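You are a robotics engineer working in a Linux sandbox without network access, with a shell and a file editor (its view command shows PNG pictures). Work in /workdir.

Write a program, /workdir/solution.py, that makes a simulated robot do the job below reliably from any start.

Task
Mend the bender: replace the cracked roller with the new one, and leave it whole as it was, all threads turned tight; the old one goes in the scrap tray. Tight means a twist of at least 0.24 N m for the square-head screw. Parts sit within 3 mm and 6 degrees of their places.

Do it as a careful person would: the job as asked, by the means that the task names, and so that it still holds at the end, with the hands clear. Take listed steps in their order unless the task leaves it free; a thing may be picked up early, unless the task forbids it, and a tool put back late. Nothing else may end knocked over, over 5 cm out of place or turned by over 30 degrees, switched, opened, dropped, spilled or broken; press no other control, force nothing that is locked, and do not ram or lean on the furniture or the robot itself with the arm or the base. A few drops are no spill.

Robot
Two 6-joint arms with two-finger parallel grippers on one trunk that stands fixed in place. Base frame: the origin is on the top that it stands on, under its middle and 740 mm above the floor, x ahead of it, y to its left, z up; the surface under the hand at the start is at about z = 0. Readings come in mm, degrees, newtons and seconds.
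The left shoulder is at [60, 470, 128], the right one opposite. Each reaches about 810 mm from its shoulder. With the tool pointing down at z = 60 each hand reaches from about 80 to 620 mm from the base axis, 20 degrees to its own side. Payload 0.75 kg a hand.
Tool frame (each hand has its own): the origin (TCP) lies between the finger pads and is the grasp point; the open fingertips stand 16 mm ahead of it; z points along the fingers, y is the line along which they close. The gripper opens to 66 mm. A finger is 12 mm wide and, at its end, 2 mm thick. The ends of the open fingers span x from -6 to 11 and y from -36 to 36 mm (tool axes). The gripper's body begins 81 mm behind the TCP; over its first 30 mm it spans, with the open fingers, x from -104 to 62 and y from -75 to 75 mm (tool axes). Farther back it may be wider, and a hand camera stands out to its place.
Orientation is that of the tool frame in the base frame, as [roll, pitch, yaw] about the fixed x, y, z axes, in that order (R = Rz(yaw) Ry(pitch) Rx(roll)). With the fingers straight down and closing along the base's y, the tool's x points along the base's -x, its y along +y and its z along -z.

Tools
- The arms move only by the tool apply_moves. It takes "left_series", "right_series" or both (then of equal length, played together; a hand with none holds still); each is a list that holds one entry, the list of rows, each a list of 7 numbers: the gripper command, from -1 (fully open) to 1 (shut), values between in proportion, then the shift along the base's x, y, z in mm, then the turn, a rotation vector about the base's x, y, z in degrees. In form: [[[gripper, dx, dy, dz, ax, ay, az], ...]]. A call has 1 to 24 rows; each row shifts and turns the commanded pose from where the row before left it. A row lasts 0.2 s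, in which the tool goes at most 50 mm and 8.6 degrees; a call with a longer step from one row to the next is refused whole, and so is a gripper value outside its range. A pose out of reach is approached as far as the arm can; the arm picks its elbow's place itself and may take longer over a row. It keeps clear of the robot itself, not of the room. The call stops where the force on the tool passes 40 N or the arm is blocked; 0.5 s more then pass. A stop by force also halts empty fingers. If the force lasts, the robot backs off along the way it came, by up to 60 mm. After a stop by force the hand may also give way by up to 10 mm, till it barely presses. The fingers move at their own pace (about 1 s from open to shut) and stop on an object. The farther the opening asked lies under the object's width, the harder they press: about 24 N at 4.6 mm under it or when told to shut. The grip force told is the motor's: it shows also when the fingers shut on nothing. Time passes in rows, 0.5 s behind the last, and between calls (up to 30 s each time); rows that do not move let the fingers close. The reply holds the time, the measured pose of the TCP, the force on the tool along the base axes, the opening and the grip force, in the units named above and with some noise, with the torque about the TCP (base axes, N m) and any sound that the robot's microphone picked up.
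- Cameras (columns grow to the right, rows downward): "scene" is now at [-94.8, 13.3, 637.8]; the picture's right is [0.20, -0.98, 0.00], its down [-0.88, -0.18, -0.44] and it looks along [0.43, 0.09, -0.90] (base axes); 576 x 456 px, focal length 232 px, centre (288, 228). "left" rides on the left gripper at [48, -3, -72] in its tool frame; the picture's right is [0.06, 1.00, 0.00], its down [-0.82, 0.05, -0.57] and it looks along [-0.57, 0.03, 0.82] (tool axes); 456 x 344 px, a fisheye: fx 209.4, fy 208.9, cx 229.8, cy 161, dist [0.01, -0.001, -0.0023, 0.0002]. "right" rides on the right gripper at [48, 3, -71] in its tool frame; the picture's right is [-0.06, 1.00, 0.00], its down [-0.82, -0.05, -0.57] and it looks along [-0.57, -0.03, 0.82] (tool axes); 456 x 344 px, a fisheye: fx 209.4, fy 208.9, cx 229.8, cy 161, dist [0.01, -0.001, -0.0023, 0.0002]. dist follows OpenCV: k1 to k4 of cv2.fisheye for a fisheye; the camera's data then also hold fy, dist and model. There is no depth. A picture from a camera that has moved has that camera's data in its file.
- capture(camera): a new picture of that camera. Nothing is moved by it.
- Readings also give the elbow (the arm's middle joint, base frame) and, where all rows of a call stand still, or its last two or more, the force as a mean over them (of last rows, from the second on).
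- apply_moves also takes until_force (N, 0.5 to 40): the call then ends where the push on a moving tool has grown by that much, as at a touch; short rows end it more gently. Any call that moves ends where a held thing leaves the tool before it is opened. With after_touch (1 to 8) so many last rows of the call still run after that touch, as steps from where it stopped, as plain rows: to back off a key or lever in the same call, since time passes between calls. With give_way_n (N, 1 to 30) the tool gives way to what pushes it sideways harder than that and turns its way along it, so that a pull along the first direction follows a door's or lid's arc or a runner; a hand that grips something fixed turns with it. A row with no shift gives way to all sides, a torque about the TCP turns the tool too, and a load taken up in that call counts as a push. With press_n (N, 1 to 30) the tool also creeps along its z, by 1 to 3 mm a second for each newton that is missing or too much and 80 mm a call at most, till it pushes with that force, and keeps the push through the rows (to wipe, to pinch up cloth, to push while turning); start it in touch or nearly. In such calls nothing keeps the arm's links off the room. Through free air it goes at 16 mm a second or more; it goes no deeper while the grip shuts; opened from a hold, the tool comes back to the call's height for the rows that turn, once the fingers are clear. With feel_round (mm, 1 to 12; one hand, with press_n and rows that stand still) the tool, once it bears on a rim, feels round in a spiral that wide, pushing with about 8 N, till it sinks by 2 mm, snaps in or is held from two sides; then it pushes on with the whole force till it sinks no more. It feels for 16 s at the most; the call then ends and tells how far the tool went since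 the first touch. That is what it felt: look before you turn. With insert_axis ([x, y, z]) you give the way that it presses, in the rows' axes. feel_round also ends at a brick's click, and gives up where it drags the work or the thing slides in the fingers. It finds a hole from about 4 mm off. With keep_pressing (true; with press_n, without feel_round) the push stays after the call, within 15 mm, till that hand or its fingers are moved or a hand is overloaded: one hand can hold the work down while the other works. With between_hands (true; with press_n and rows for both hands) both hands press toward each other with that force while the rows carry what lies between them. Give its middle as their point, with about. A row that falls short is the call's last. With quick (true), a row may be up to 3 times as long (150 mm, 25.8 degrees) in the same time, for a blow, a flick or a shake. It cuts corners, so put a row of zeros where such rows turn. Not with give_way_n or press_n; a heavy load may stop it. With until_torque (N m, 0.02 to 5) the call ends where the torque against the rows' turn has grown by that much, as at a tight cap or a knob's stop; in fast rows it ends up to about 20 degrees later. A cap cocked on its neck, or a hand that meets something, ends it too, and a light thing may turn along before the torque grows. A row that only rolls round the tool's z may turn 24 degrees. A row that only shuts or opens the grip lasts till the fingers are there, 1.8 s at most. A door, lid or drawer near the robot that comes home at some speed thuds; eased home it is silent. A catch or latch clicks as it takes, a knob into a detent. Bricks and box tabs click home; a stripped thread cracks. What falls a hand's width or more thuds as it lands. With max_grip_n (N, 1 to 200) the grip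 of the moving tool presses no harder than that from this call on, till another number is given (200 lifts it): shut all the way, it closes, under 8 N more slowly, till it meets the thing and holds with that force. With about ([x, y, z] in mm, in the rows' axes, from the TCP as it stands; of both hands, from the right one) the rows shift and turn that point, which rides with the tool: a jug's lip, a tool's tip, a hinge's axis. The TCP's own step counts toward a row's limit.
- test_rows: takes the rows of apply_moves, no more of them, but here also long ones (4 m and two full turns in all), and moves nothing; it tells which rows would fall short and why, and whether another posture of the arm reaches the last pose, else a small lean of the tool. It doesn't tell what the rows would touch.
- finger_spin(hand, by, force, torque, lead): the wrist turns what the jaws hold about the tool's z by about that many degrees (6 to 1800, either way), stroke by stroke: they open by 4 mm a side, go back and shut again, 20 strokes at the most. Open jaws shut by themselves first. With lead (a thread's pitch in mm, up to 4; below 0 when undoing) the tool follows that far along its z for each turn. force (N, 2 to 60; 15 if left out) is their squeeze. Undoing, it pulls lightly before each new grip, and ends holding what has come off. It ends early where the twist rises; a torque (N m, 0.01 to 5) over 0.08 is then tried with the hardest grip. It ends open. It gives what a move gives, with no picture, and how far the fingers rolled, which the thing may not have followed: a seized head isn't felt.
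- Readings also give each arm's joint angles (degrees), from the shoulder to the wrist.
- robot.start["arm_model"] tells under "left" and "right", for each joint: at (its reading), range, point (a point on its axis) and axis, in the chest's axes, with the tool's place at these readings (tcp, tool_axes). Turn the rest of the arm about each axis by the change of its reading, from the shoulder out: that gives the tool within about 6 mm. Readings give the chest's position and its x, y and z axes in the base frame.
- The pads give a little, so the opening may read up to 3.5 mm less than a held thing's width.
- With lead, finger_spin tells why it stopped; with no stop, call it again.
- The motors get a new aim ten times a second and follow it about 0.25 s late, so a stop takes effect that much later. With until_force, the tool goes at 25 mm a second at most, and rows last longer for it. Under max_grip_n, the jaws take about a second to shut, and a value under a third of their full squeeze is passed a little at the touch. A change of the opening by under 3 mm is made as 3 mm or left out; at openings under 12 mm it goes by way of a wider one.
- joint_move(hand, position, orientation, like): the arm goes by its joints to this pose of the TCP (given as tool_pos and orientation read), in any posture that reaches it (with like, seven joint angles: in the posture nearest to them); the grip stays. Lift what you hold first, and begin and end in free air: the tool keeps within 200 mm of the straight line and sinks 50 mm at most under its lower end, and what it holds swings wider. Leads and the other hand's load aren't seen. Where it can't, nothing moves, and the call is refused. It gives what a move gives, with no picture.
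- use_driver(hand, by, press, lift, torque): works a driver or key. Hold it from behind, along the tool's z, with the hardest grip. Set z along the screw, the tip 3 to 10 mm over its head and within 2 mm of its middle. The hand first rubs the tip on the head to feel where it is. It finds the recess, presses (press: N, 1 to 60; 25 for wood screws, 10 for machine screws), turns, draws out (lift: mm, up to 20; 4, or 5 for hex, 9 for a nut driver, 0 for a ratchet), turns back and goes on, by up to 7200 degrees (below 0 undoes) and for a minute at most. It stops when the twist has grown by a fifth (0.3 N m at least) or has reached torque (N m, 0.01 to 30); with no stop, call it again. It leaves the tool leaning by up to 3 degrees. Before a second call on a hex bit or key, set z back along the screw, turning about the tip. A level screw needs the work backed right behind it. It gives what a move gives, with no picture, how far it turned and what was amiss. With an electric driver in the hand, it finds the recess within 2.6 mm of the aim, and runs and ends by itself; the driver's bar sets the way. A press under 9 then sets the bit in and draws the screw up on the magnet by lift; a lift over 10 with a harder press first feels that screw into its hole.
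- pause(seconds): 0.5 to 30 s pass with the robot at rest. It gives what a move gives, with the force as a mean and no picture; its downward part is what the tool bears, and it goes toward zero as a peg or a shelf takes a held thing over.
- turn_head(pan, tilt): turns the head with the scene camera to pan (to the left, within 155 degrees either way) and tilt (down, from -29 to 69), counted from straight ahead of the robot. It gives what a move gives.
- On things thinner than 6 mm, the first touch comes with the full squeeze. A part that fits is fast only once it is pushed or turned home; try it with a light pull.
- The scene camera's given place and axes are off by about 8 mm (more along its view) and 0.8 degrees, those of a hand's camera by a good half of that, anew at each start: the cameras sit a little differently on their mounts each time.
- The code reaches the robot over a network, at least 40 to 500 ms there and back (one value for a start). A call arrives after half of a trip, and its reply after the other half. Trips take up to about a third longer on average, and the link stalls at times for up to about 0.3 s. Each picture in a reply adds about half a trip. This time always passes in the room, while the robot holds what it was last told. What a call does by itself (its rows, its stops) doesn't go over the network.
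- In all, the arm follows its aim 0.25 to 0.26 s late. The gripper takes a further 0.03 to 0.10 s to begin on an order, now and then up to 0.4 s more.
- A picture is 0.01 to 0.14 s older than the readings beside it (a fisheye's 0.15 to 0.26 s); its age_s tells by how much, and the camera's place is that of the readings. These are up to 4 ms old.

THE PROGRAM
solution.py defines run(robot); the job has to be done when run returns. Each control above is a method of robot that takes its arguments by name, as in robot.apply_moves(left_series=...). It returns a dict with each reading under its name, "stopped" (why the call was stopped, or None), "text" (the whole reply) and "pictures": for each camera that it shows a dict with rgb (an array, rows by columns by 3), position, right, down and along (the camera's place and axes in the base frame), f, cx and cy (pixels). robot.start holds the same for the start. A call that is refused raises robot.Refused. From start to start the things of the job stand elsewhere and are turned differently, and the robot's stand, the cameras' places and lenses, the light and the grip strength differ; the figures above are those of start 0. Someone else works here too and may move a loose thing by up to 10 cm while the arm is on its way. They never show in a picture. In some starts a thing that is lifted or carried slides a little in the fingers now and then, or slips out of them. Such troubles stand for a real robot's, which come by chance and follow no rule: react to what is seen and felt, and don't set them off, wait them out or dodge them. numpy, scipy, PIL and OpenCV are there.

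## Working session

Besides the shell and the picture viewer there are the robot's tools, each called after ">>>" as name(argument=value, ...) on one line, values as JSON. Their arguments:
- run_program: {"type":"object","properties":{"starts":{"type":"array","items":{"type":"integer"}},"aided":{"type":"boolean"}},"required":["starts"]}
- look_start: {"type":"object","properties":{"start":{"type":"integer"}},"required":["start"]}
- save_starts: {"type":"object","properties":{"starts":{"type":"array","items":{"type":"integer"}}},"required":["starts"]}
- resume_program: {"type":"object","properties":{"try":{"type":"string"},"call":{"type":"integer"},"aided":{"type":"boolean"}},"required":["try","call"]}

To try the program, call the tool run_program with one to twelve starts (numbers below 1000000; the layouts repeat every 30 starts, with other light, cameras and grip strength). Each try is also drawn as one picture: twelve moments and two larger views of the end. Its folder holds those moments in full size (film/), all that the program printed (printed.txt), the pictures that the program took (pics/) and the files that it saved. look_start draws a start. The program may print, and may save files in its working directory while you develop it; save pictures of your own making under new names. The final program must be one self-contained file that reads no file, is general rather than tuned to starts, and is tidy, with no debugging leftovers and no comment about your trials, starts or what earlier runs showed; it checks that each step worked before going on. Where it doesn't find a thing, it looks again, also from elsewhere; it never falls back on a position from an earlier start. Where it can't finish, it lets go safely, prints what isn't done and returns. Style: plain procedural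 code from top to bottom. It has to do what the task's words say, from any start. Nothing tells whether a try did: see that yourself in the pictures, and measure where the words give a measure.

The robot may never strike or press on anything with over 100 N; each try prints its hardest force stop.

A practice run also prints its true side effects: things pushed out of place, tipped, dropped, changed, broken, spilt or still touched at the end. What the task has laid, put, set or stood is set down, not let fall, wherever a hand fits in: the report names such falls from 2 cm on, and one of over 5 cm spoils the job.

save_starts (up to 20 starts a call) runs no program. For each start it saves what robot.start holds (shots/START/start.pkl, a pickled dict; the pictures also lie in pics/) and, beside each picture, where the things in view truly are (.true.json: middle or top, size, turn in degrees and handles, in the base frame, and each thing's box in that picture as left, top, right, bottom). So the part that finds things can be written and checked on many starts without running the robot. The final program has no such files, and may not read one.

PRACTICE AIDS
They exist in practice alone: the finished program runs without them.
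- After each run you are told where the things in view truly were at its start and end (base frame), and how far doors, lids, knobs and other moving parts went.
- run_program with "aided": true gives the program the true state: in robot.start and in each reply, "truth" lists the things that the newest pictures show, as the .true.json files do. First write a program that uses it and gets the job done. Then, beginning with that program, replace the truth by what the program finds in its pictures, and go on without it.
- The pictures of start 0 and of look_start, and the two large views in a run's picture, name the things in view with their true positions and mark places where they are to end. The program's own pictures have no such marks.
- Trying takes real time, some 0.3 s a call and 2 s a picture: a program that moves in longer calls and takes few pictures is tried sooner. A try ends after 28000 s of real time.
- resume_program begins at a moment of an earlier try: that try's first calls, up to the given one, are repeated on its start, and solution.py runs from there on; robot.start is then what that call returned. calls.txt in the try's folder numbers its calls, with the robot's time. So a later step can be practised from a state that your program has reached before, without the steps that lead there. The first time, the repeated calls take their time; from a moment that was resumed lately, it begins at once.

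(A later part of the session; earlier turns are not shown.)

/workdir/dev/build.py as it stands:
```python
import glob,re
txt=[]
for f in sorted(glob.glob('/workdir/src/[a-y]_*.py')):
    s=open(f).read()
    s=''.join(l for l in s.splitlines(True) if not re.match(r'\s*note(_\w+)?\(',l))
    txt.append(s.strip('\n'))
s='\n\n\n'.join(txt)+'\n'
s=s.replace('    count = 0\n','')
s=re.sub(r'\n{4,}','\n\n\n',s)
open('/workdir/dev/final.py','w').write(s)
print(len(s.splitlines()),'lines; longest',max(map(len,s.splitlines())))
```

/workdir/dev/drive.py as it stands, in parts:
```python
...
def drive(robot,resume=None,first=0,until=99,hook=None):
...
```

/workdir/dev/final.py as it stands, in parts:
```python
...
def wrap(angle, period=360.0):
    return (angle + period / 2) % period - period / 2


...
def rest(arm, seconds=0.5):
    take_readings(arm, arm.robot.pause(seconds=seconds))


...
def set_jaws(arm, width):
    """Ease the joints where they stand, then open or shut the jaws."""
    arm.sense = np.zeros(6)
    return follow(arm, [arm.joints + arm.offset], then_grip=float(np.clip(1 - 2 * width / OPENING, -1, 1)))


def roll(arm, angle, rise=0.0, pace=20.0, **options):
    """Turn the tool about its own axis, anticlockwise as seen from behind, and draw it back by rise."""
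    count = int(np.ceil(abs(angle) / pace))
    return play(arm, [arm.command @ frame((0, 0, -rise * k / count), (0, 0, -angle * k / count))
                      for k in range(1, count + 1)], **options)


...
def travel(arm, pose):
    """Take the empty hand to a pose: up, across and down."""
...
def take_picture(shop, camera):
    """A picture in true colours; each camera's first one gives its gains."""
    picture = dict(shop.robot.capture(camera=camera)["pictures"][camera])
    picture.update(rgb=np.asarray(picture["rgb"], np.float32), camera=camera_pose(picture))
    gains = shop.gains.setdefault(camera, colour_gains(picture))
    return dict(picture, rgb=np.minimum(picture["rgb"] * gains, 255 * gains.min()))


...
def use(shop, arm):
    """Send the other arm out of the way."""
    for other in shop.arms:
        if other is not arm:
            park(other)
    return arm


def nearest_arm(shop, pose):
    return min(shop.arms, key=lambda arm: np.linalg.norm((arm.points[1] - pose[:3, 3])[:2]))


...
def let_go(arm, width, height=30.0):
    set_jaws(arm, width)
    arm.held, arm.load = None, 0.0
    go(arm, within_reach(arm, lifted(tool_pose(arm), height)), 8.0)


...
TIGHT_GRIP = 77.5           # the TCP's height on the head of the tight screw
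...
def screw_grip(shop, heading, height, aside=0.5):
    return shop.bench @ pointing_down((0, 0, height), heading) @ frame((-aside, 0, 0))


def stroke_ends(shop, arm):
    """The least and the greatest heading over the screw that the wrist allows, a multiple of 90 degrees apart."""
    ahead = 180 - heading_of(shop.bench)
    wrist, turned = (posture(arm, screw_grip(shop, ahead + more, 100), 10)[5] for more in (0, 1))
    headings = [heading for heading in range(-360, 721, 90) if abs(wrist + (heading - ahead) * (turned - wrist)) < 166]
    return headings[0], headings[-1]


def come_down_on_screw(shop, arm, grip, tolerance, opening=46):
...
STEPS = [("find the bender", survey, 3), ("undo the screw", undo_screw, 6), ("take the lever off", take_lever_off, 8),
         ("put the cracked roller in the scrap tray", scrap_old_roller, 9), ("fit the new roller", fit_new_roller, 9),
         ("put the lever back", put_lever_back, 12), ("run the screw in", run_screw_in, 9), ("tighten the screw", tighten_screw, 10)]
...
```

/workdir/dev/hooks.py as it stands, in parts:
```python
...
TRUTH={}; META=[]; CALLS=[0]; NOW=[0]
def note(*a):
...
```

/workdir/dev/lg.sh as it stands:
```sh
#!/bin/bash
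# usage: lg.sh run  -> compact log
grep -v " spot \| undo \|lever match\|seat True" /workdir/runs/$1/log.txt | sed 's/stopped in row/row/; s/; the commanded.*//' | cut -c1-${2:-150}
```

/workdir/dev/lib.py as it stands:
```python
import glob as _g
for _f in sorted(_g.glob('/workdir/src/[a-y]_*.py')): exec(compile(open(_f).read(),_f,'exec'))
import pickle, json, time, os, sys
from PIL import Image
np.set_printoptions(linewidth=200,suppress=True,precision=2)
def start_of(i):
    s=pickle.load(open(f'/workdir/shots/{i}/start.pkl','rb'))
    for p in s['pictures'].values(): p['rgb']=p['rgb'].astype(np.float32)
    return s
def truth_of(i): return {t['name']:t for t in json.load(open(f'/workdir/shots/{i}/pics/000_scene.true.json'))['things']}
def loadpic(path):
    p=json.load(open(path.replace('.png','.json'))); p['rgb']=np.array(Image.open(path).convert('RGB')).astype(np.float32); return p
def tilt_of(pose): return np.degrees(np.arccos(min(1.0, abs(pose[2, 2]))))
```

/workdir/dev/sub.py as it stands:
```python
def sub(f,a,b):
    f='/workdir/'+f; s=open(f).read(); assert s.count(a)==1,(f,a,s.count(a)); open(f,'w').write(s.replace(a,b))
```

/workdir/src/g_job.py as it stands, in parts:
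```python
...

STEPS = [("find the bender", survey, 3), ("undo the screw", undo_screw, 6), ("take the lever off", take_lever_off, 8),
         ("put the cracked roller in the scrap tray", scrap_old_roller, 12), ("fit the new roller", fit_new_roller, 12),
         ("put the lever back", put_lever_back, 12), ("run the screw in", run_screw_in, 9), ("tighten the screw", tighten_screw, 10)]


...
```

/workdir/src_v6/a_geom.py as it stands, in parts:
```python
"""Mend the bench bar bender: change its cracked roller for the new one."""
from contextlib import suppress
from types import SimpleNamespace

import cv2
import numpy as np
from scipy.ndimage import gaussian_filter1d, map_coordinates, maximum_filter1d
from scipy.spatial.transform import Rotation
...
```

```bash
cd /workdir; cp -r src src_v7; dev/lg.sh 057_start287 170 | sed -n '/SNAP 6/,$p' | head -70; dev/lg.sh 057_start290 170 | sed -n '/SNAP 7/,$p' | head -60
```

```text
#230 405s SNAP 6
#235 412s look n 131 jump [-6.6  0.6 -1.4]
#235 412s  see disc [ 0.6  0.4 -0. ] 0.52 0.97 err [-0.4  0.4 -0.5] tilt 0.0/0 screw [-1.  0.  9.] 0
#240 420s look n 124 jump [ 3.2 -1.1  0.7]
#263 460s flats [right [257.8  -7.2  83.3] z[ 0.1 -0.3] h-88 F[-2. -4. -1.] M-0.01 w10.8]
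#282 495s flats [right [257.4  -8.4  83.3] z[ 0.1 -0.2] h2 F[-1. -2.  1.] M0.02 w10.8]
#284 502s in 0 [right [259.6  -9.9  82. ] z[ 0.2 -0.1] h92 F[ 0. -1.  5.] M0.05 w10.8] None
#289 516s in 270 [right [259.6  -9.7  81.2] z[-0.1 -0.4] h92 F[ 1. -0. -0.] M0.02 w10.8] None
#297 539s in 540 [right [259.5 -11.3  83.8] z[ 0.2 -0.4] h92 F[-0. -5. -1.] M0.04 w10.8] None
#303 556s in 810 [right [259.6  -8.8  79.2] z[-0.1 -0.5] h92 F[ 0. -1. -5.] M0.04 w10.8] None
#309 574s in 1080 [right [259.7 -10.5  80.1] z[-0.3 -0.9] h92 F[-3. -9. -1.] M0.02 w10.8] None
#317 592s STOP apply_moves row 4 (right hand): the held thing left the tool
#317 592s in 1350 [right [257.5  -7.1  87.7] z[0.  0.2] h-35 F[-1. -2. -0.] M-0.01 w0.0] row 4 (right hand): the held thing left the tool
#317 592s TROUBLE the right jaws stand at 0.0 mm instead of 10.8 mm ['run_screw_in:220', 'check_grip:16']
#326 607s  see lever [-0.1  0.3 -0.2] 0.00 0.87 err [ 0.9  0.  -0.7] yaw -0.3 tilt 0.1/0
#331 616s  see lever [-0.5  1.   1.9] 0.00 0.79 err [0.5 0.3 1.4] yaw -0.2 tilt 0.9/0
#331 616s  see lever [-0.6  0.4  0.2] 0.00 0.77 err [ 0.4  0.1 -0.3] yaw -0.2 tilt 0.2/0
#331 616s  see disc [0.9 0.6 0.2] 0.54 0.71 err [-0.1  0.5 -0.3] tilt 0.2/0 screw [-1.  0.  4.] 0
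#336 624s look n 118 jump [-4.8  0.9 -0.7]
#336 624s  see disc [0.5 0.5 0. ] 0.53 0.92 err [-0.5  0.5 -0.5] tilt 0.0/0 screw [-1.  0.  4.] 0
#348 644s flats [right [257.5  -9.   80.7] z[-0.1 -0.3] h-88 F[ 2.  3. -1.] M0.06 w10.8]
#375 692s flats [right [258.2  -8.1  80.9] z[-0.1 -0.1] h2 F[ 0.  1. -0.] M-0.01 w10.8]
#377 697s STOP apply_moves row 11 (right hand): the torque grew by the amount asked
#377 697s in 0 [right [259.9  -7.4  80.7] z[0.  0.4] h-110 F[2. 4. 4.] M-0.23 w10.9] row 11 (right hand): the torque grew by the amount asked
#379 700s SNAP 7
#397 731s flats [2. 4. 2.] [right [258.2  -6.8  75.7] z[-0.1 -0. ] h-110 F[-0.  2.  1.] M-0.05 w10.9]
#398 732s tight [right [258.3  -6.9  75.7] z[-0.  -0.1] h-113 F[2. 5. 5.] M0.32 w10.9]
#399 733s tight [right [258.4  -7.   75.7] z[ 0.  -0.1] h-116 F[1. 3. 1.] M0.41 w10.9]
#400 734s tight [right [258.6  -7.1  75.6] z[ 0. -0.] h-120 F[1. 5. 3.] M0.49 w11.1]
#405 744s END
#273 447s SNAP 7
#286 462s flats [-2. -1. -2.] [left [208.9  47.5  76.6] z[-0.   0.1] h178 F[ 1. -0.  1.] M-0.01 w11.0]
#287 463s tight [left [208.9  47.4  76.6] z[0.  0.1] h175 F[-0. -3. -0.] M0.22 w11.0]
#288 464s tight [left [208.9  47.2  76.6] z[-0.1  0.1] h172 F[ 1. -2. -1.] M0.28 w11.0]
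#289 465s tight [left [208.9  47.1  76.6] z[-0.1  0. ] h168 F[ 0. -2. -0.] M0.33 w11.3]
#290 466s tight [left [208.8  46.9  76.6] z[-0.1 -0.1] h164 F[-0. -1. -1.] M0.34 w11.6]
#291 467s tight [left [208.4  46.9  76.7] z[-0.2 -0.1] h160 F[-1.  0.  0.] M0.33 w12.2]
#292 468s tight [left [208.   46.9  76.7] z[-0.1  0. ] h156 F[-2.  1.  4.] M0.36 w12.8]
#311 494s flats [ 1. -2.  0.] [left [207.7  47.6  77.7] z[-0.  -0.1] h168 F[-0.  0. -0.] M-0.01 w11.0]
#312 495s tight [left [207.6  47.5  77.8] z[-0.1 -0.1] h165 F[-1.  1.  1.] M0.31 w11.3]
#313 496s tight [left [207.5  47.4  77.8] z[-0.2 -0.2] h161 F[-1.  2.  1.] M0.31 w11.6]
#314 497s tight [left [207.   47.4  77.8] z[-0.3 -0.1] h157 F[-2.  3.  0.] M0.27 w12.2]
#315 498s tight [left [206.6  47.5  77.9] z[-0.4 -0.1] h153 F[-2.  3.  1.] M0.25 w12.8]
#329 514s flats [ 1. -3. -3.] [left [210.   47.4  77. ] z[-0.3  0. ] h165 F[ 1. -4. -0.] M0.04 w11.0]
#330 515s tight [left [209.9  47.3  77.1] z[-0.4 -0. ] h163 F[-0. -3. -0.] M0.40 w11.3]
#331 516s tight [left [209.6  47.   77.2] z[-0.5 -0.2] h159 F[-0. -4.  1.] M0.34 w11.9]
#332 517s tight [left [209.2  47.   77.2] z[-0.5 -0.1] h155 F[ 0. -5. -0.] M0.33 w12.8]
#337 525s END
```

```bash
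cd /workdir; python3 dev/build.py; python3 - <<'E'
import ast,re
s=open('dev/final.py').read(); t=ast.parse(s)
names=[n.id for n in ast.walk(t) if isinstance(n,ast.Name) and isinstance(n.ctx,ast.Load)]
for n in t.body:
    if isinstance(n,ast.FunctionDef):
        if n.name not in names and n.name!='run': print('unused fn',n.name)
        loads={x.id for x in ast.walk(n) if isinstance(x,ast.Name) and isinstance(x.ctx,ast.Load)}
        stores={x.id for x in ast.walk(n) if isinstance(x,ast.Name) and isinstance(x.ctx,ast.Store)}|{a.arg for a in n.args.args}
        if stores-loads-{'_'}: print('unused var',n.name,stores-loads-{'_'})
    if isinstance(n,ast.Assign):
        for x in n.targets:
            if x.id not in names: print('unused const',x.id)
import builtins
defined={x.id for x in ast.walk(t) if isinstance(x,ast.Name) and isinstance(x.ctx,ast.Store)}|{x.name for x in ast.walk(t) if isinstance(x,(ast.FunctionDef,ast.ClassDef))}|{a.arg for x in ast.walk(t) if isinstance(x,ast.arguments) for a in x.args+([x.kwarg] if x.kwarg else [])}|{(a.asname or a.name) for x in ast.walk(t) if isinstance(x,(ast.Import,ast.ImportFrom)) for a in x.names}|set(dir(builtins))|{'trouble'}
print('undefined',set(names)-defined)
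print([l for l in s.splitlines() if re.search(r'note|truth|open\(|debug|trial|TODO',l)])
print([ (i+1,len(l)) for i,l in enumerate(s.splitlines()) if len(l)>130])
E
```

```text
1548 lines; longest 133
undefined set()
[]
[(1517, 133)]
```

```bash
cd /workdir; python3 - <<'E'
exec(open('dev/sub.py').read())
sub('src/a_geom.py','''"""Mend the bench bar bender: change its cracked roller for the new one."""''','''"""Mend the bench bar bender: change its cracked roller for the new one.

The fingers undo the square-head screw. The lever is lifted off, with the disc and the screw riding on its
eye, and laid aside on its rest. The cracked roller goes in the scrap tray and the new one on the post.
Then the lever is put back, and the screw is run in and twisted tight. The head's camera finds the things;
the hands' cameras measure them, and the arms' own errors, against the bender's plate.
"""''')
sub('src/g_job.py','''STEPS = [("find the bender", survey, 3), ("undo the screw", undo_screw, 6), ("take the lever off", take_lever_off, 8),
         ("put the cracked roller in the scrap tray", scrap_old_roller, 12), ("fit the new roller", fit_new_roller, 12),
         ("put the lever back", put_lever_back, 12), ("run the screw in", run_screw_in, 9), ("tighten the screw", tighten_screw, 10)]
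''','''STEPS = [("find the bender", survey, 3),        # what is to be done, how, and in how many attempts at the most
         ("undo the screw", undo_screw, 6),
         ("take the lever off", take_lever_off, 8),
         ("put the cracked roller in the scrap tray", scrap_old_roller, 12),
         ("fit the new roller", fit_new_roller, 12),
         ("put the lever back", put_lever_back, 12),
         ("run the screw in", run_screw_in, 9),
         ("tighten the screw", tighten_screw, 10)]
''')
E
python3 dev/build.py; cp solution.py dev/driver_solution.py; cp dev/final.py solution.py; python3 -c "
import ast;ast.parse(open('/workdir/solution.py').read())"; grep -n "def look(" -A22 solution.py; rm -rf src_v7; cp -r src src_v7
```

```text
1559 lines; longest 130
879:def look(shop, arm):
880-    """A picture of the hand's camera. Over the plate it also teaches the arm its joints' offsets."""
881-    picture = hand_picture(shop, arm)
882-    tool = np.linalg.inv(shop.bench) @ tool_pose(arm)
883-    if abs(tool[0, 3]) < 85 and -195 < tool[1, 3] < 95:
884-        for search in (False, True) if arm.taught else (True,):
885-            camera, count = find_camera(picture, tool @ arm.mount, search)
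886-            seen = camera @ np.linalg.inv(arm.mount)
887-            joints = inverse(arm, shop.bench @ seen, arm.joints + arm.offset)
888-            as_expected = arm.taught and np.linalg.norm((seen - tool)[:3, 3]) < 9
889-            if count >= (50 if as_expected else 100) and joints is not None:
890-                arm.offset, arm.taught = joints - arm.joints, True
891-                break
892-    picture["camera"] = tool_pose(arm) @ arm.mount
893-    return picture
894-
895-
896-def look_from(shop, arm, pose):
897-    """Look from this pose or, after a setback, from another side of it each time."""
898-    travel(arm, within_reach(arm, moved(pose, 20 * STAR[shop.setbacks % len(STAR)])))
899-    return look(shop, arm)
900-
901-
```

>>> run_program(starts=[2000,2001,2002,2003,2004,2005,2006,2007,2008,2009,2010,2011])

```text
start 2000: the program ran to its end; ended at 552 s after 313 calls; force stops 0; side effects: none; picture: runs/058_start2000/film.png
truly, at the start (base frame, mm): new roller middle [357.0, -159.0, 11.0], turned -21.0 degrees; bending lever middle [205.0, -50.0, 32.0], turned -90.0 degrees; cover disc middle [205.0, 45.0, 51.0], turned -90.0 degrees; square-head screw middle [205.0, 45.0, 55.0], turned -90.0 degrees; cracked roller middle [205.0, 45.0, 23.0], turned -90.0 degrees; bender scrap top [286.0, 218.0, 4.0], turned -112.0 degrees; box key middle [254.0, -272.0, 63.0], turned -93.0 degrees; scrap tray middle [286.0, 218.0, 18.0], turned -112.0 degrees; leaflet middle [542.0, -145.0, 133.0], turned -87.0 degrees; key stand middle [254.0, -272.0, 14.0], turned -93.0 degrees
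truly, at the end (base frame, mm): new roller middle [205.0, 45.0, 23.0], turned -35.0 degrees; bending lever middle [204.0, -50.0, 32.0], turned -90.0 degrees; cover disc middle [205.0, 46.0, 51.0], turned -91.0 degrees; square-head screw middle [205.0, 45.0, 55.0], turned -29.0 degrees; cracked roller middle [293.0, 220.0, 15.0], turned 100.0 degrees; bender scrap top [286.0, 218.0, 4.0], turned -112.0 degrees; box key middle [254.0, -272.0, 63.0], turned -93.0 degrees; key stand middle [254.0, -272.0, 14.0], turned -93.0 degrees; scrap tray middle [286.0, 218.0, 18.0], turned -112.0 degrees; leaflet middle [542.0, -145.0, 133.0], turned -87.0 degrees
The screw was twisted with 0.43 N m.
The bender is mended.

start 2001: the program ran to its end; ended at 512 s after 323 calls; force stops 0; side effects: none; picture: runs/058_start2001/film.png
truly, at the start (base frame, mm): new roller middle [286.0, -247.0, 11.0], turned 102.0 degrees; bending lever middle [305.0, -50.0, 32.0], turned -90.0 degrees; cover disc middle [305.0, 45.0, 51.0], turned -90.0 degrees; square-head screw middle [305.0, 45.0, 55.0], turned -90.0 degrees; cracked roller middle [305.0, 45.0, 23.0], turned -90.0 degrees; bender scrap top [254.0, 267.0, 4.0], turned -128.0 degrees; box key middle [403.0, -253.0, 63.0], turned -115.0 degrees; key stand middle [403.0, -253.0, 14.0], turned -115.0 degrees; scrap tray middle [254.0, 267.0, 18.0], turned -128.0 degrees; leaflet middle [567.0, 72.0, 133.0], turned -103.0 degrees
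truly, at the end (base frame, mm): new roller middle [305.0, 46.0, 23.0], turned 148.0 degrees; bending lever middle [305.0, -50.0, 32.0], turned -90.0 degrees; cover disc middle [306.0, 45.0, 51.0], turned -90.0 degrees; square-head screw middle [305.0, 45.0, 55.0], turned -13.0 degrees; cracked roller middle [264.0, 270.0, 15.0], turned -100.0 degrees; bender scrap top [254.0, 267.0, 4.0], turned -128.0 degrees; scrap tray middle [254.0, 267.0, 18.0], turned -128.0 degrees; box key middle [403.0, -253.0, 63.0], turned -115.0 degrees; key stand middle [403.0, -253.0, 14.0], turned -115.0 degrees
The screw was twisted with 0.44 N m.
The bender is mended.

start 2002: the program ran to its end; ended at 599 s after 376 calls; force stops 0; side effects: none; picture: runs/058_start2002/film.png
truly, at the start (base frame, mm): new roller middle [315.0, -331.0, 11.0], turned 42.0 degrees; bending lever middle [255.0, 0.0, 32.0], turned -90.0 degrees; cover disc middle [255.0, 95.0, 51.0], turned -90.0 degrees; square-head screw middle [255.0, 95.0, 55.0], turned -90.0 degrees; cracked roller middle [255.0, 95.0, 23.0], turned -90.0 degrees; bender scrap top [233.0, 330.0, 4.0], turned -98.0 degrees; box key middle [240.0, -205.0, 63.0], turned -76.0 degrees; leaflet middle [543.0, 109.0, 133.0], turned -78.0 degrees; key stand middle [240.0, -205.0, 14.0], turned -76.0 degrees; scrap tray middle [233.0, 330.0, 18.0], turned -98.0 degrees
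truly, at the end (base frame, mm): new roller middle [255.0, 95.0, 23.0], turned -77.0 degrees; bending lever middle [254.0, 0.0, 32.0], turned -91.0 degrees; cover disc middle [255.0, 94.0, 51.0], turned -89.0 degrees; square-head screw middle [255.0, 95.0, 55.0], turned -12.0 degrees; cracked roller middle [234.0, 334.0, 15.0], turned -63.0 degrees; bender scrap top [233.0, 330.0, 4.0], turned -98.0 degrees; scrap tray middle [233.0, 330.0, 18.0], turned -98.0 degrees; box key middle [240.0, -205.0, 63.0], turned -76.0 degrees; key stand middle [240.0, -205.0, 14.0], turned -76.0 degrees; leaflet middle [543.0, 109.0, 133.0], turned -78.0 degrees
Setback: the left jaws stand at 0.0 mm instead of 49.8 mm.
The screw was twisted with 0.45 N m.
The bender is mended.

start 2003: the program ran to its end; ended at 719 s after 359 calls; force stops 0; side effects: none; picture: runs/058_start2003/film.png
truly, at the start (base frame, mm): new roller middle [159.0, -275.0, 11.0], turned 111.0 degrees; bending lever middle [255.0, 0.0, 32.0], turned -90.0 degrees; cover disc middle [255.0, 95.0, 51.0], turned -90.0 degrees; square-head screw middle [255.0, 95.0, 55.0], turned -90.0 degrees; cracked roller middle [255.0, 95.0, 23.0], turned -90.0 degrees; bender scrap top [278.0, 319.0, 4.0], turned -112.0 degrees; box key middle [331.0, -208.0, 63.0], turned -77.0 degrees; key stand middle [331.0, -208.0, 14.0], turned -77.0 degrees; leaflet middle [539.0, 83.0, 133.0], turned -99.0 degrees; scrap tray middle [278.0, 319.0, 18.0], turned -112.0 degrees
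truly, at the end (base frame, mm): new roller middle [255.0, 95.0, 23.0], turned 140.0 degrees; bending lever middle [254.0, 0.0, 32.0], turned -91.0 degrees; cover disc middle [255.0, 94.0, 51.0], turned -91.0 degrees; square-head screw middle [255.0, 95.0, 55.0], turned -29.0 degrees; cracked roller middle [285.0, 317.0, 15.0], turned -94.0 degrees; bender scrap top [278.0, 319.0, 4.0], turned -112.0 degrees; scrap tray middle [278.0, 319.0, 18.0], turned -112.0 degrees; box key middle [331.0, -208.0, 63.0], turned -77.0 degrees; key stand middle [331.0, -208.0, 14.0], turned -77.0 degrees
The screw was twisted with 0.37 N m.
The bender is mended.

start 2004: the program ran to its end; ended at 476 s after 310 calls; force stops 0; side effects: none; picture: runs/058_start2004/film.png
truly, at the start (base frame, mm): new roller middle [191.0, -215.0, 11.0], turned 3.0 degrees; bending lever middle [305.0, -50.0, 32.0], turned -90.0 degrees; cover disc middle [305.0, 45.0, 51.0], turned -90.0 degrees; square-head screw middle [305.0, 45.0, 55.0], turned -90.0 degrees; cracked roller middle [305.0, 45.0, 23.0], turned -90.0 degrees; bender scrap top [213.0, 297.0, 4.0], turned -128.0 degrees; box key middle [361.0, -311.0, 63.0], turned -89.0 degrees; scrap tray middle [213.0, 297.0, 18.0], turned -128.0 degrees; key stand middle [361.0, -311.0, 14.0], turned -89.0 degrees; leaflet middle [659.0, -4.0, 133.0], turned -87.0 degrees
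truly, at the end (base frame, mm): new roller middle [305.0, 45.0, 23.0], turned -116.0 degrees; bending lever middle [305.0, -50.0, 32.0], turned -90.0 degrees; cover disc middle [305.0, 46.0, 51.0], turned -90.0 degrees; square-head screw middle [305.0, 45.0, 55.0], turned -28.0 degrees; cracked roller middle [217.0, 294.0, 15.0], turned -110.0 degrees; bender scrap top [213.0, 297.0, 4.0], turned -128.0 degrees; box key middle [361.0, -311.0, 63.0], turned -89.0 degrees; scrap tray middle [213.0, 297.0, 18.0], turned -128.0 degrees; key stand middle [361.0, -311.0, 14.0], turned -89.0 degrees
The screw was twisted with 0.40 N m.
The bender is mended.

start 2005: the program ran to its end; ended at 613 s after 362 calls; force stops 0; side effects: none; picture: runs/058_start2005/film.png
truly, at the start (base frame, mm): new roller middle [177.0, -175.0, 11.0], turned 18.0 degrees; bending lever middle [305.0, 0.0, 32.0], turned -90.0 degrees; cover disc middle [305.0, 95.0, 51.0], turned -90.0 degrees; square-head screw middle [305.0, 95.0, 55.0], turned -90.0 degrees; cracked roller middle [305.0, 95.0, 23.0], turned -90.0 degrees; bender scrap top [305.0, 287.0, 4.0], turned -98.0 degrees; scrap tray middle [305.0, 287.0, 18.0], turned -98.0 degrees; box key middle [385.0, -221.0, 63.0], turned -61.0 degrees; leaflet middle [536.0, 140.0, 133.0], turned -100.0 degrees; key stand middle [385.0, -221.0, 14.0], turned -61.0 degrees
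truly, at the end (base frame, mm): new roller middle [305.0, 95.0, 23.0], turned -15.0 degrees; bending lever middle [304.0, 0.0, 32.0], turned -91.0 degrees; cover disc middle [305.0, 94.0, 51.0], turned -89.0 degrees; square-head screw middle [305.0, 95.0, 55.0], turned -31.0 degrees; cracked roller middle [312.0, 282.0, 15.0], turned -100.0 degrees; bender scrap top [305.0, 287.0, 4.0], turned -98.0 degrees; scrap tray middle [305.0, 287.0, 18.0], turned -98.0 degrees; box key middle [385.0, -221.0, 63.0], turned -61.0 degrees; key stand middle [385.0, -221.0, 14.0], turned -61.0 degrees; leaflet middle [536.0, 140.0, 133.0], turned -100.0 degrees
Setback: the left jaws stand at 0.0 mm instead of 49.8 mm.
The screw was twisted with 0.46 N m.
The bender is mended.

start 2006: the program ran to its end; ended at 520 s after 296 calls; force stops 0; side effects: none; picture: runs/058_start2006/film.png
truly, at the start (base frame, mm): new roller middle [126.0, -69.0, 11.0], turned -8.0 degrees; bending lever middle [255.0, -100.0, 32.0], turned -90.0 degrees; cover disc middle [255.0, -5.0, 51.0], turned -90.0 degrees; square-head screw middle [255.0, -5.0, 55.0], turned -90.0 degrees; cracked roller middle [255.0, -5.0, 23.0], turned -90.0 degrees; bender scrap top [317.0, 256.0, 4.0], turned -60.0 degrees; box key middle [419.0, -251.0, 63.0], turned -112.0 degrees; scrap tray middle [317.0, 256.0, 18.0], turned -60.0 degrees; key stand middle [419.0, -251.0, 14.0], turned -112.0 degrees; leaflet middle [598.0, -128.0, 133.0], turned -95.0 degrees
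truly, at the end (base frame, mm): new roller middle [255.0, -5.0, 23.0], turned -98.0 degrees; bending lever middle [255.0, -100.0, 32.0], turned -90.0 degrees; cover disc middle [255.0, -6.0, 51.0], turned -90.0 degrees; square-head screw middle [255.0, -5.0, 55.0], turned -33.0 degrees; cracked roller middle [335.0, 266.0, 15.0], turned 149.0 degrees; bender scrap top [317.0, 256.0, 4.0], turned -60.0 degrees; box key middle [419.0, -251.0, 63.0], turned -112.0 degrees; scrap tray middle [317.0, 256.0, 18.0], turned -60.0 degrees; key stand middle [419.0, -251.0, 14.0], turned -112.0 degrees
The screw was twisted with 0.44 N m.
The bender is mended.

start 2007: the program ran to its end; ended at 550 s after 372 calls; force stops 0; side effects: none; picture: runs/058_start2007/film.png
truly, at the start (base frame, mm): new roller middle [218.0, -313.0, 11.0], turned -19.0 degrees; bending lever middle [255.0, 0.0, 32.0], turned -90.0 degrees; cover disc middle [255.0, 95.0, 51.0], turned -90.0 degrees; square-head screw middle [255.0, 95.0, 55.0], turned -90.0 degrees; cracked roller middle [255.0, 95.0, 23.0], turned -90.0 degrees; bender scrap top [352.0, 352.0, 4.0], turned -128.0 degrees; box key middle [360.0, -127.0, 63.0], turned -57.0 degrees; key stand middle [360.0, -127.0, 14.0], turned -57.0 degrees; leaflet middle [572.0, -39.0, 133.0], turned -97.0 degrees; scrap tray middle [352.0, 352.0, 18.0], turned -128.0 degrees
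truly, at the end (base frame, mm): new roller middle [255.0, 95.0, 23.0], turned 57.0 degrees; bending lever middle [255.0, 0.0, 32.0], turned -90.0 degrees; cover disc middle [256.0, 94.0, 51.0], turned -91.0 degrees; square-head screw middle [255.0, 95.0, 55.0], turned -28.0 degrees; cracked roller middle [355.0, 334.0, 15.0], turned 130.0 degrees; bender scrap top [352.0, 351.0, 4.0], turned -128.0 degrees; scrap tray middle [352.0, 351.0, 18.0], turned -128.0 degrees; box key middle [360.0, -127.0, 63.0], turned -57.0 degrees; key stand middle [360.0, -127.0, 14.0], turned -57.0 degrees
The screw was twisted with 0.34 N m.
The screw was twisted with 0.30 N m.
The screw was twisted with 0.31 N m.
The bender is mended.

start 2008: the program ran to its end; ended at 525 s after 321 calls; force stops 0; side effects: none; picture: runs/058_start2008/film.png
truly, at the start (base frame, mm): new roller middle [116.0, -195.0, 11.0], turned -16.0 degrees; bending lever middle [205.0, -50.0, 32.0], turned -90.0 degrees; cover disc middle [205.0, 45.0, 51.0], turned -90.0 degrees; square-head screw middle [205.0, 45.0, 55.0], turned -90.0 degrees; cracked roller middle [205.0, 45.0, 23.0], turned -90.0 degrees; bender scrap top [299.0, 229.0, 4.0], turned -97.0 degrees; scrap tray middle [299.0, 229.0, 18.0], turned -97.0 degrees; box key middle [227.0, -298.0, 63.0], turned -74.0 degrees; key stand middle [227.0, -298.0, 14.0], turned -74.0 degrees; leaflet middle [552.0, 6.0, 133.0], turned -91.0 degrees
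truly, at the end (base frame, mm): new roller middle [205.0, 45.0, 23.0], turned -17.0 degrees; bending lever middle [206.0, -50.0, 32.0], turned -89.0 degrees; cover disc middle [204.0, 45.0, 51.0], turned -90.0 degrees; square-head screw middle [205.0, 45.0, 55.0], turned -30.0 degrees; cracked roller middle [312.0, 232.0, 15.0], turned 145.0 degrees; bender scrap top [299.0, 229.0, 4.0], turned -97.0 degrees; box key middle [227.0, -298.0, 63.0], turned -74.0 degrees; key stand middle [227.0, -298.0, 14.0], turned -74.0 degrees; scrap tray middle [299.0, 229.0, 18.0], turned -97.0 degrees
Setback: the right hand's camera does not find the new roller.
The screw was twisted with 0.46 N m.
The bender is mended.

start 2009: the program ran to its end; ended at 634 s after 382 calls; force stops 0; side effects: none; picture: runs/058_start2009/film.png
truly, at the start (base frame, mm): new roller middle [95.0, -91.0, 11.0], turned 127.0 degrees; bending lever middle [255.0, -50.0, 32.0], turned -90.0 degrees; cover disc middle [255.0, 45.0, 51.0], turned -90.0 degrees; square-head screw middle [255.0, 45.0, 55.0], turned -90.0 degrees; cracked roller middle [255.0, 45.0, 23.0], turned -90.0 degrees; bender scrap top [213.0, 288.0, 4.0], turned -117.0 degrees; box key middle [300.0, -308.0, 63.0], turned -86.0 degrees; leaflet middle [604.0, -61.0, 133.0], turned -93.0 degrees; key stand middle [300.0, -308.0, 14.0], turned -86.0 degrees; scrap tray middle [213.0, 288.0, 18.0], turned -117.0 degrees
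truly, at the end (base frame, mm): new roller middle [255.0, 45.0, 23.0], turned 135.0 degrees; bending lever middle [255.0, -50.0, 32.0], turned -90.0 degrees; cover disc middle [256.0, 45.0, 51.0], turned -90.0 degrees; square-head screw middle [255.0, 45.0, 55.0], turned -17.0 degrees; cracked roller middle [220.0, 285.0, 15.0], turned -86.0 degrees; bender scrap top [213.0, 288.0, 4.0], turned -117.0 degrees; box key middle [300.0, -308.0, 63.0], turned -86.0 degrees; key stand middle [300.0, -308.0, 14.0], turned -86.0 degrees; scrap tray middle [213.0, 288.0, 18.0], turned -117.0 degrees
The screw was twisted with 0.51 N m.
The bender is mended.

start 2010: the program ran to its end; ended at 579 s after 334 calls; force stops 0; side effects: none; picture: runs/058_start2010/film.png
truly, at the start (base frame, mm): new roller middle [196.0, -192.0, 11.0], turned 172.0 degrees; bending lever middle [305.0, -50.0, 32.0], turned -90.0 degrees; cover disc middle [305.0, 45.0, 51.0], turned -90.0 degrees; square-head screw middle [305.0, 45.0, 55.0], turned -90.0 degrees; cracked roller middle [305.0, 45.0, 23.0], turned -90.0 degrees; bender scrap top [226.0, 261.0, 4.0], turned -97.0 degrees; box key middle [345.0, -283.0, 63.0], turned -74.0 degrees; scrap tray middle [226.0, 261.0, 18.0], turned -97.0 degrees; key stand middle [345.0, -283.0, 14.0], turned -74.0 degrees; leaflet middle [609.0, -72.0, 133.0], turned -105.0 degrees
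truly, at the end (base frame, mm): new roller middle [305.0, 45.0, 23.0], turned 81.0 degrees; bending lever middle [305.0, -50.0, 32.0], turned -90.0 degrees; cover disc middle [305.0, 46.0, 51.0], turned -91.0 degrees; square-head screw middle [305.0, 45.0, 55.0], turned -13.0 degrees; cracked roller middle [229.0, 265.0, 15.0], turned -109.0 degrees; bender scrap top [226.0, 261.0, 4.0], turned -97.0 degrees; box key middle [345.0, -283.0, 63.0], turned -74.0 degrees; scrap tray middle [226.0, 261.0, 18.0], turned -97.0 degrees; key stand middle [345.0, -283.0, 14.0], turned -74.0 degrees
Setback: the right jaws stand at 0.0 mm instead of 49.8 mm.
The screw was twisted with 0.45 N m.
The bender is mended.

start 2011: the program ran to its end; ended at 591 s after 335 calls; force stops 0; side effects: none; picture: runs/058_start2011/film.png
truly, at the start (base frame, mm): new roller middle [112.0, -249.0, 11.0], turned -48.0 degrees; bending lever middle [205.0, -50.0, 32.0], turned -90.0 degrees; cover disc middle [205.0, 45.0, 51.0], turned -90.0 degrees; square-head screw middle [205.0, 45.0, 55.0], turned -90.0 degrees; cracked roller middle [205.0, 45.0, 23.0], turned -90.0 degrees; bender scrap top [140.0, 223.0, 4.0], turned -69.0 degrees; leaflet middle [502.0, 55.0, 133.0], turned -87.0 degrees; box key middle [224.0, -287.0, 63.0], turned -71.0 degrees; scrap tray middle [140.0, 223.0, 18.0], turned -69.0 degrees; key stand middle [224.0, -287.0, 14.0], turned -71.0 degrees
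truly, at the end (base frame, mm): new roller middle [205.0, 45.0, 23.0], turned -47.0 degrees; bending lever middle [205.0, -50.0, 32.0], turned -90.0 degrees; cover disc middle [205.0, 46.0, 51.0], turned -90.0 degrees; square-head screw middle [205.0, 45.0, 55.0], turned -31.0 degrees; cracked roller middle [142.0, 219.0, 15.0], turned 141.0 degrees; bender scrap top [140.0, 223.0, 4.0], turned -69.0 degrees; box key middle [224.0, -287.0, 63.0], turned -71.0 degrees; key stand middle [224.0, -287.0, 14.0], turned -71.0 degrees; scrap tray middle [140.0, 223.0, 18.0], turned -69.0 degrees
The screw was twisted with 0.49 N m.
The bender is mended.
```

```bash
cd /workdir; cp solution.py dev/final_v7.py; cat > solution.py <<'E'
exec(open('/workdir/dev/drive.py').read())
def undo_test(shop):
    arm = use(shop, nearest_arm(shop, shop.bench))
    middle = np.mean(stroke_ends(shop, arm))
    heading = middle + wrap(shop.flats - middle, 90)
    travel(arm, screw_grip(shop, heading - 12, 105))
    for _ in range(3):
        roll(arm, 4); note('free',arm)
    come_down_on_screw(shop, arm, screw_grip(shop, heading, TIGHT_GRIP, 1.5), 0.8)
    set_jaws(arm, 0)
    for _ in range(12):
        roll(arm, 3); t=arm.torque[2]; take_picture(shop.robot,arm.name); note('back',round(t,2),arm,TRUTH['square-head screw'])
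    let_go(arm,40); return True
def run(robot):
    STEPS.append(('test',undo_test,1))
    drive(robot)
E
```

```text
(no output)
```

View /workdir/runs/058_start2007/film.png

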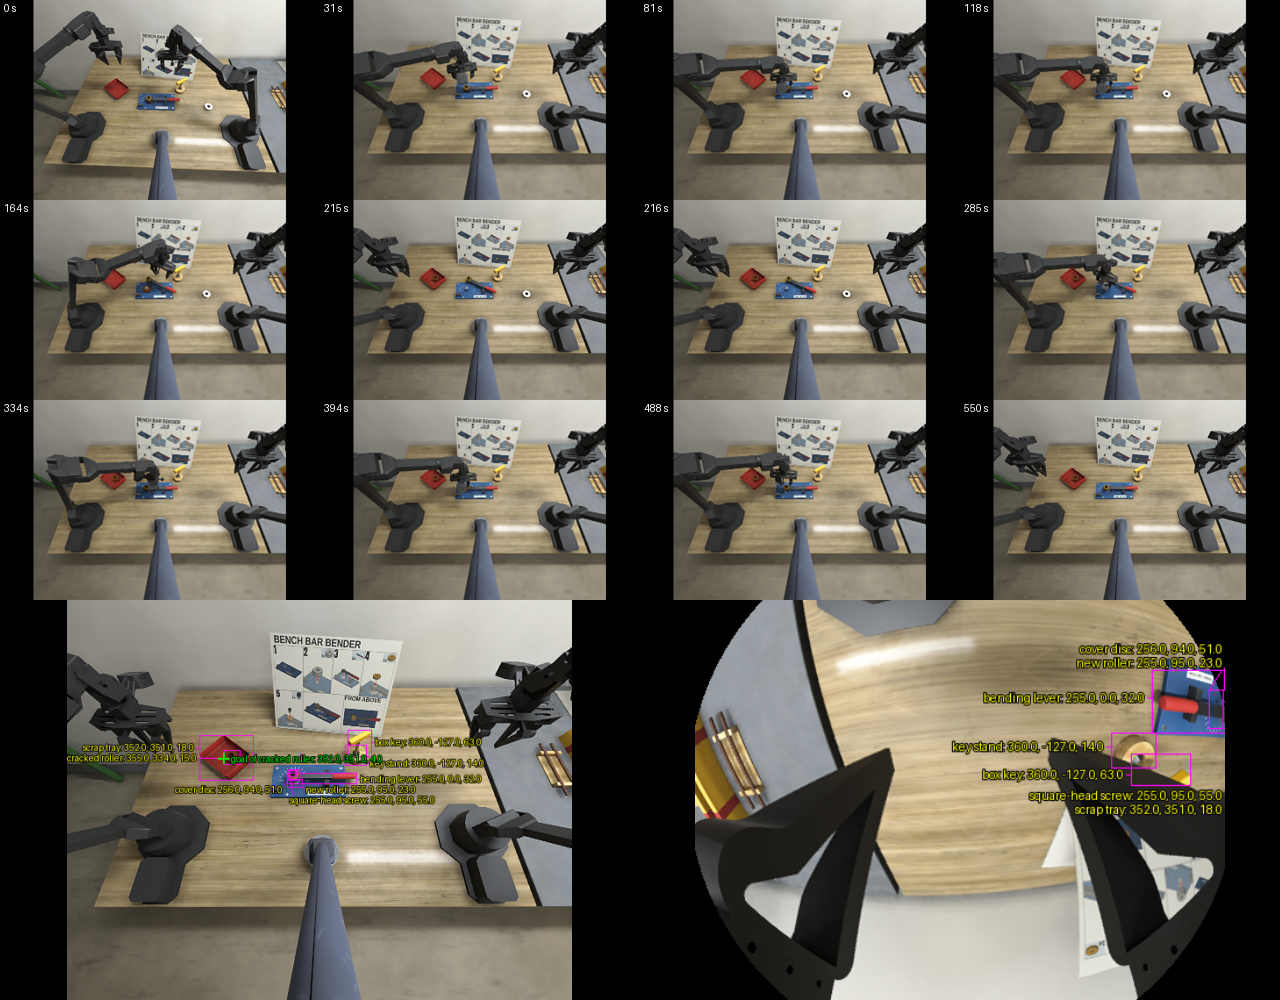

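>>> run_program(starts=[2007,2003], aided=true)

```text
start 2007: the program crashed; ended at 547 s after 373 calls; force stops 0; side effects: bender screw is still touched; picture: runs/059_start2007/film.png
truly, at the start (base frame, mm): new roller middle [218.0, -313.0, 11.0], turned -19.0 degrees; bending lever middle [255.0, 0.0, 32.0], turned -90.0 degrees; cover disc middle [255.0, 95.0, 51.0], turned -90.0 degrees; square-head screw middle [255.0, 95.0, 55.0], turned -90.0 degrees; cracked roller middle [255.0, 95.0, 23.0], turned -90.0 degrees; bender scrap top [352.0, 352.0, 4.0], turned -128.0 degrees; box key middle [360.0, -127.0, 63.0], turned -57.0 degrees; key stand middle [360.0, -127.0, 14.0], turned -57.0 degrees; leaflet middle [572.0, -39.0, 133.0], turned -97.0 degrees; scrap tray middle [352.0, 352.0, 18.0], turned -128.0 degrees
truly, at the end (base frame, mm): new roller middle [255.0, 95.0, 23.0], turned 56.0 degrees; bending lever middle [255.0, 0.0, 32.0], turned -90.0 degrees; cover disc middle [255.0, 94.0, 51.0], turned -90.0 degrees; square-head screw middle [255.0, 95.0, 55.0], turned -10.0 degrees; cracked roller middle [352.0, 335.0, 15.0], turned -115.0 degrees; bender scrap top [352.0, 352.0, 4.0], turned -128.0 degrees; box key middle [360.0, -127.0, 63.0], turned -57.0 degrees; key stand middle [360.0, -127.0, 14.0], turned -57.0 degrees; scrap tray middle [352.0, 352.0, 18.0], turned -128.0 degrees; leaflet middle [572.0, -39.0, 133.0], turned -97.0 degrees
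Setback: the right jaws stand at 0.0 mm instead of 49.8 mm.
The screw was twisted with 0.37 N m.
Traceback (most recent call last):
  File "solution.py", line 16, in run
    drive(robot)
    ~~~~~^^^^^^^
  File "<string>", line 35, in drive
  File "/workdir/src/g_job.py", line 612, in keep_trying
    if step(shop):
       ~~~~^^^^^^
  File "solution.py", line 12, in undo_test
    roll(arm, 3); t=arm.torque[2]; take_picture(shop.robot,arm.name); note('back',round(t,2),arm,TRUTH['square-head screw'])
                                   ~~~~~~~~~~~~^^^^^^^^^^^^^^^^^^^^^
  File "/workdir/src/c_see.py", line 58, in take_picture
    picture = dict(shop.robot.capture(camera=camera)["pictures"][camera])
                   ^^^^^^^^^^^^^^^^^^
AttributeError: 'function' object has no attribute 'capture'

start 2003: the program crashed; ended at 751 s after 382 calls; force stops 0; side effects: bender screw is still touched; picture: runs/059_start2003/film.png
truly, at the start (base frame, mm): new roller middle [159.0, -275.0, 11.0], turned 111.0 degrees; bending lever middle [255.0, 0.0, 32.0], turned -90.0 degrees; cover disc middle [255.0, 95.0, 51.0], turned -90.0 degrees; square-head screw middle [255.0, 95.0, 55.0], turned -90.0 degrees; cracked roller middle [255.0, 95.0, 23.0], turned -90.0 degrees; bender scrap top [278.0, 319.0, 4.0], turned -112.0 degrees; box key middle [331.0, -208.0, 63.0], turned -77.0 degrees; key stand middle [331.0, -208.0, 14.0], turned -77.0 degrees; leaflet middle [539.0, 83.0, 133.0], turned -99.0 degrees; scrap tray middle [278.0, 319.0, 18.0], turned -112.0 degrees
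truly, at the end (base frame, mm): new roller middle [255.0, 95.0, 23.0], turned 141.0 degrees; bending lever middle [255.0, 0.0, 32.0], turned -90.0 degrees; cover disc middle [255.0, 95.0, 51.0], turned -91.0 degrees; square-head screw middle [255.0, 95.0, 55.0], turned -15.0 degrees; cracked roller middle [285.0, 317.0, 15.0], turned -79.0 degrees; bender scrap top [278.0, 319.0, 4.0], turned -112.0 degrees; scrap tray middle [278.0, 319.0, 18.0], turned -112.0 degrees; box key middle [331.0, -208.0, 63.0], turned -77.0 degrees; leaflet middle [539.0, 83.0, 133.0], turned -99.0 degrees; key stand middle [331.0, -208.0, 14.0], turned -77.0 degrees
The screw was twisted with 0.36 N m.
The screw was twisted with 0.42 N m.
Traceback (most recent call last):
  File "solution.py", line 16, in run
    drive(robot)
    ~~~~~^^^^^^^
  File "<string>", line 35, in drive
  File "/workdir/src/g_job.py", line 612, in keep_trying
    if step(shop):
       ~~~~^^^^^^
  File "solution.py", line 12, in undo_test
    roll(arm, 3); t=arm.torque[2]; take_picture(shop.robot,arm.name); note('back',round(t,2),arm,TRUTH['square-head screw'])
                                   ~~~~~~~~~~~~^^^^^^^^^^^^^^^^^^^^^
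  File "/workdir/src/c_see.py", line 58, in take_picture
    picture = dict(shop.robot.capture(camera=camera)["pictures"][camera])
                   ^^^^^^^^^^^^^^^^^^
AttributeError: 'function' object has no attribute 'capture'
```

```bash
cd /workdir; cp dev/final_v7.py solution.py; for r in 059_start2007 059_start2003; do dev/lg.sh $r 170 | sed -n '/SNAP 7/,$p' | sed 's/z\[[^]]*\]//; s/F\[[^]]*\]//'; done
```

```text
#335 500s SNAP 7
#345 512s look n 120 jump [-0.7  3.6 -0.3]
#348 517s flats [5. 1. 0.] [left [259.9  89.2  75.9]  h96  M0.01 w11.1]
#349 518s tight [left [259.7  89.2  76. ]  h92  M0.14 w11.1]
#350 518s tight [left [259.6  89.2  75.9]  h88  M0.18 w11.1]
#351 519s tight [left [259.4  89.3  76.1]  h85  M0.26 w11.1]
#352 520s tight [left [259.2  89.2  76.1]  h81  M0.39 w11.1]
#353 521s tight [left [258.9  89.   76.1]  h77  M0.32 w11.6]
#354 522s tight [left [258.6  89.   76.1]  h73  M0.30 w12.2]
#355 522s tight [left [258.2  88.8  76.1]  h69  M0.29 w13.0]
#358 526s SNAP 8
#361 531s free [left [261.7  91.7 101.7]  h163  M0.01 w39.7]
#362 532s free [left [261.5  91.6 100.9]  h167  M0.04 w39.7]
#363 533s free [left [261.5  92.1 100.7]  h171  M0.01 w39.7]
#313 634s SNAP 7
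#334 671s flats [ 1. -1. -1.] [left [257.4 103.3  79.1]  h176  M0.01 w11.1]
#335 672s tight [left [257.4 103.2  79.1]  h173  M0.24 w11.1]
#336 674s tight [left [257.4 103.1  79.1]  h170  M0.32 w11.1]
#337 675s tight [left [257.4 103.   79.1]  h166  M0.36 w11.3]
#338 676s tight [left [257.5 102.8  79.1]  h162  M0.33 w11.9]
#339 677s tight [left [257.3 102.8  79.1]  h158  M0.32 w12.4]
#340 679s tight [left [256.7 102.8  78.9]  h153  M0.36 w13.2]
#359 714s flats [ 0.  1. -1.] [left [257.7 103.2  76.2]  h166  M0.12 w11.1]
#360 715s tight [left [257.5 103.2  76.2]  h164  M0.40 w11.3]
#361 717s tight [left [257.2 103.2  76.3]  h159  M0.34 w11.9]
#362 718s tight [left [256.6 103.3  76.3]  h156  M0.42 w12.7]
#365 723s SNAP 8
#368 727s free [left [258.1 101.5 103.4]  h155  M0.00 w40.2]
#369 729s free [left [258.  101.5 102.1]  h159  M0.00 w40.2]
#370 730s free [left [258.5 101.8 102. ]  h163  M-0.02 w40.2]
```

```bash
cd /workdir; cat > /tmp/undo_test.py <<'E'
exec(open('/workdir/dev/drive.py').read())
def undo_test(shop):
    arm = use(shop, nearest_arm(shop, shop.bench))
    middle = np.mean(stroke_ends(shop, arm))
    heading = middle + wrap(shop.flats - middle, 90)
    travel(arm, screw_grip(shop, heading - 12, 105))
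    for _ in range(3):
        roll(arm, 4); note('free',arm)
    come_down_on_screw(shop, arm, screw_grip(shop, heading, TIGHT_GRIP, 1.5), 0.8)
    take_picture(shop,arm.name); note('before',TRUTH['square-head screw'])
    set_jaws(arm, 0)
    for _ in range(12):
        roll(arm, 3); t=arm.torque[2]; take_picture(shop,arm.name); note('back',round(t,2),arm,TRUTH['square-head screw'])
    let_go(arm,40); return True
def run(robot):
    STEPS.append(('test',undo_test,1))
    drive(robot,resume='RUN',first=8)
E
sed 's/RUN/059_start2007/' /tmp/undo_test.py > solution.py; sed -n '356,360p' runs/059_start2007/calls.txt | cut -c1-150
```

```text
356 523.0 s apply_moves
357 524.3 s apply_moves
358 525.7 s apply_moves
359 526.9 s apply_moves
360 530.5 s apply_moves
```

>>> resume_program(try="059_start2007", call=358, aided=true)

```text
start 2007: the program ran to its end; ended at 559 s after 41 calls; force stops 0; side effects: none; picture: runs/060_start2007/film.png
truly, at the start (base frame, mm): new roller middle [218.0, -313.0, 11.0], turned -19.0 degrees; bending lever middle [255.0, 0.0, 32.0], turned -90.0 degrees; cover disc middle [255.0, 95.0, 51.0], turned -90.0 degrees; square-head screw middle [255.0, 95.0, 55.0], turned -90.0 degrees; cracked roller middle [255.0, 95.0, 23.0], turned -90.0 degrees; bender scrap top [352.0, 352.0, 4.0], turned -128.0 degrees; box key middle [360.0, -127.0, 63.0], turned -57.0 degrees; key stand middle [360.0, -127.0, 14.0], turned -57.0 degrees; leaflet middle [572.0, -39.0, 133.0], turned -97.0 degrees; scrap tray middle [352.0, 352.0, 18.0], turned -128.0 degrees
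truly, at the end (base frame, mm): new roller middle [255.0, 95.0, 23.0], turned 56.0 degrees; bending lever middle [255.0, 0.0, 32.0], turned -90.0 degrees; cover disc middle [255.0, 94.0, 51.0], turned -90.0 degrees; square-head screw middle [255.0, 95.0, 55.0], turned 25.0 degrees; cracked roller middle [352.0, 335.0, 15.0], turned -115.0 degrees; bender scrap top [352.0, 352.0, 4.0], turned -128.0 degrees; scrap tray middle [352.0, 352.0, 18.0], turned -128.0 degrees; box key middle [360.0, -127.0, 63.0], turned -57.0 degrees; key stand middle [360.0, -127.0, 14.0], turned -57.0 degrees
```

```bash
cd /workdir; sed 's/RUN/059_start2003/' /tmp/undo_test.py > solution.py
```

```text
(no output)
```

>>> resume_program(try="059_start2003", call=365, aided=true)

```text
start 2003: the program ran to its end; ended at 784 s after 44 calls; force stops 0; side effects: none; picture: runs/061_start2003/film.png
truly, at the start (base frame, mm): new roller middle [159.0, -275.0, 11.0], turned 111.0 degrees; bending lever middle [255.0, 0.0, 32.0], turned -90.0 degrees; cover disc middle [255.0, 95.0, 51.0], turned -90.0 degrees; square-head screw middle [255.0, 95.0, 55.0], turned -90.0 degrees; cracked roller middle [255.0, 95.0, 23.0], turned -90.0 degrees; bender scrap top [278.0, 319.0, 4.0], turned -112.0 degrees; box key middle [331.0, -208.0, 63.0], turned -77.0 degrees; key stand middle [331.0, -208.0, 14.0], turned -77.0 degrees; leaflet middle [539.0, 83.0, 133.0], turned -99.0 degrees; scrap tray middle [278.0, 319.0, 18.0], turned -112.0 degrees
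truly, at the end (base frame, mm): new roller middle [255.0, 95.0, 23.0], turned 141.0 degrees; bending lever middle [255.0, 0.0, 32.0], turned -90.0 degrees; cover disc middle [255.0, 95.0, 51.0], turned -90.0 degrees; square-head screw middle [255.0, 95.0, 55.0], turned 17.0 degrees; cracked roller middle [285.0, 317.0, 15.0], turned -79.0 degrees; bender scrap top [278.0, 319.0, 4.0], turned -112.0 degrees; scrap tray middle [278.0, 319.0, 18.0], turned -112.0 degrees; box key middle [331.0, -208.0, 63.0], turned -77.0 degrees; key stand middle [331.0, -208.0, 14.0], turned -77.0 degrees
```

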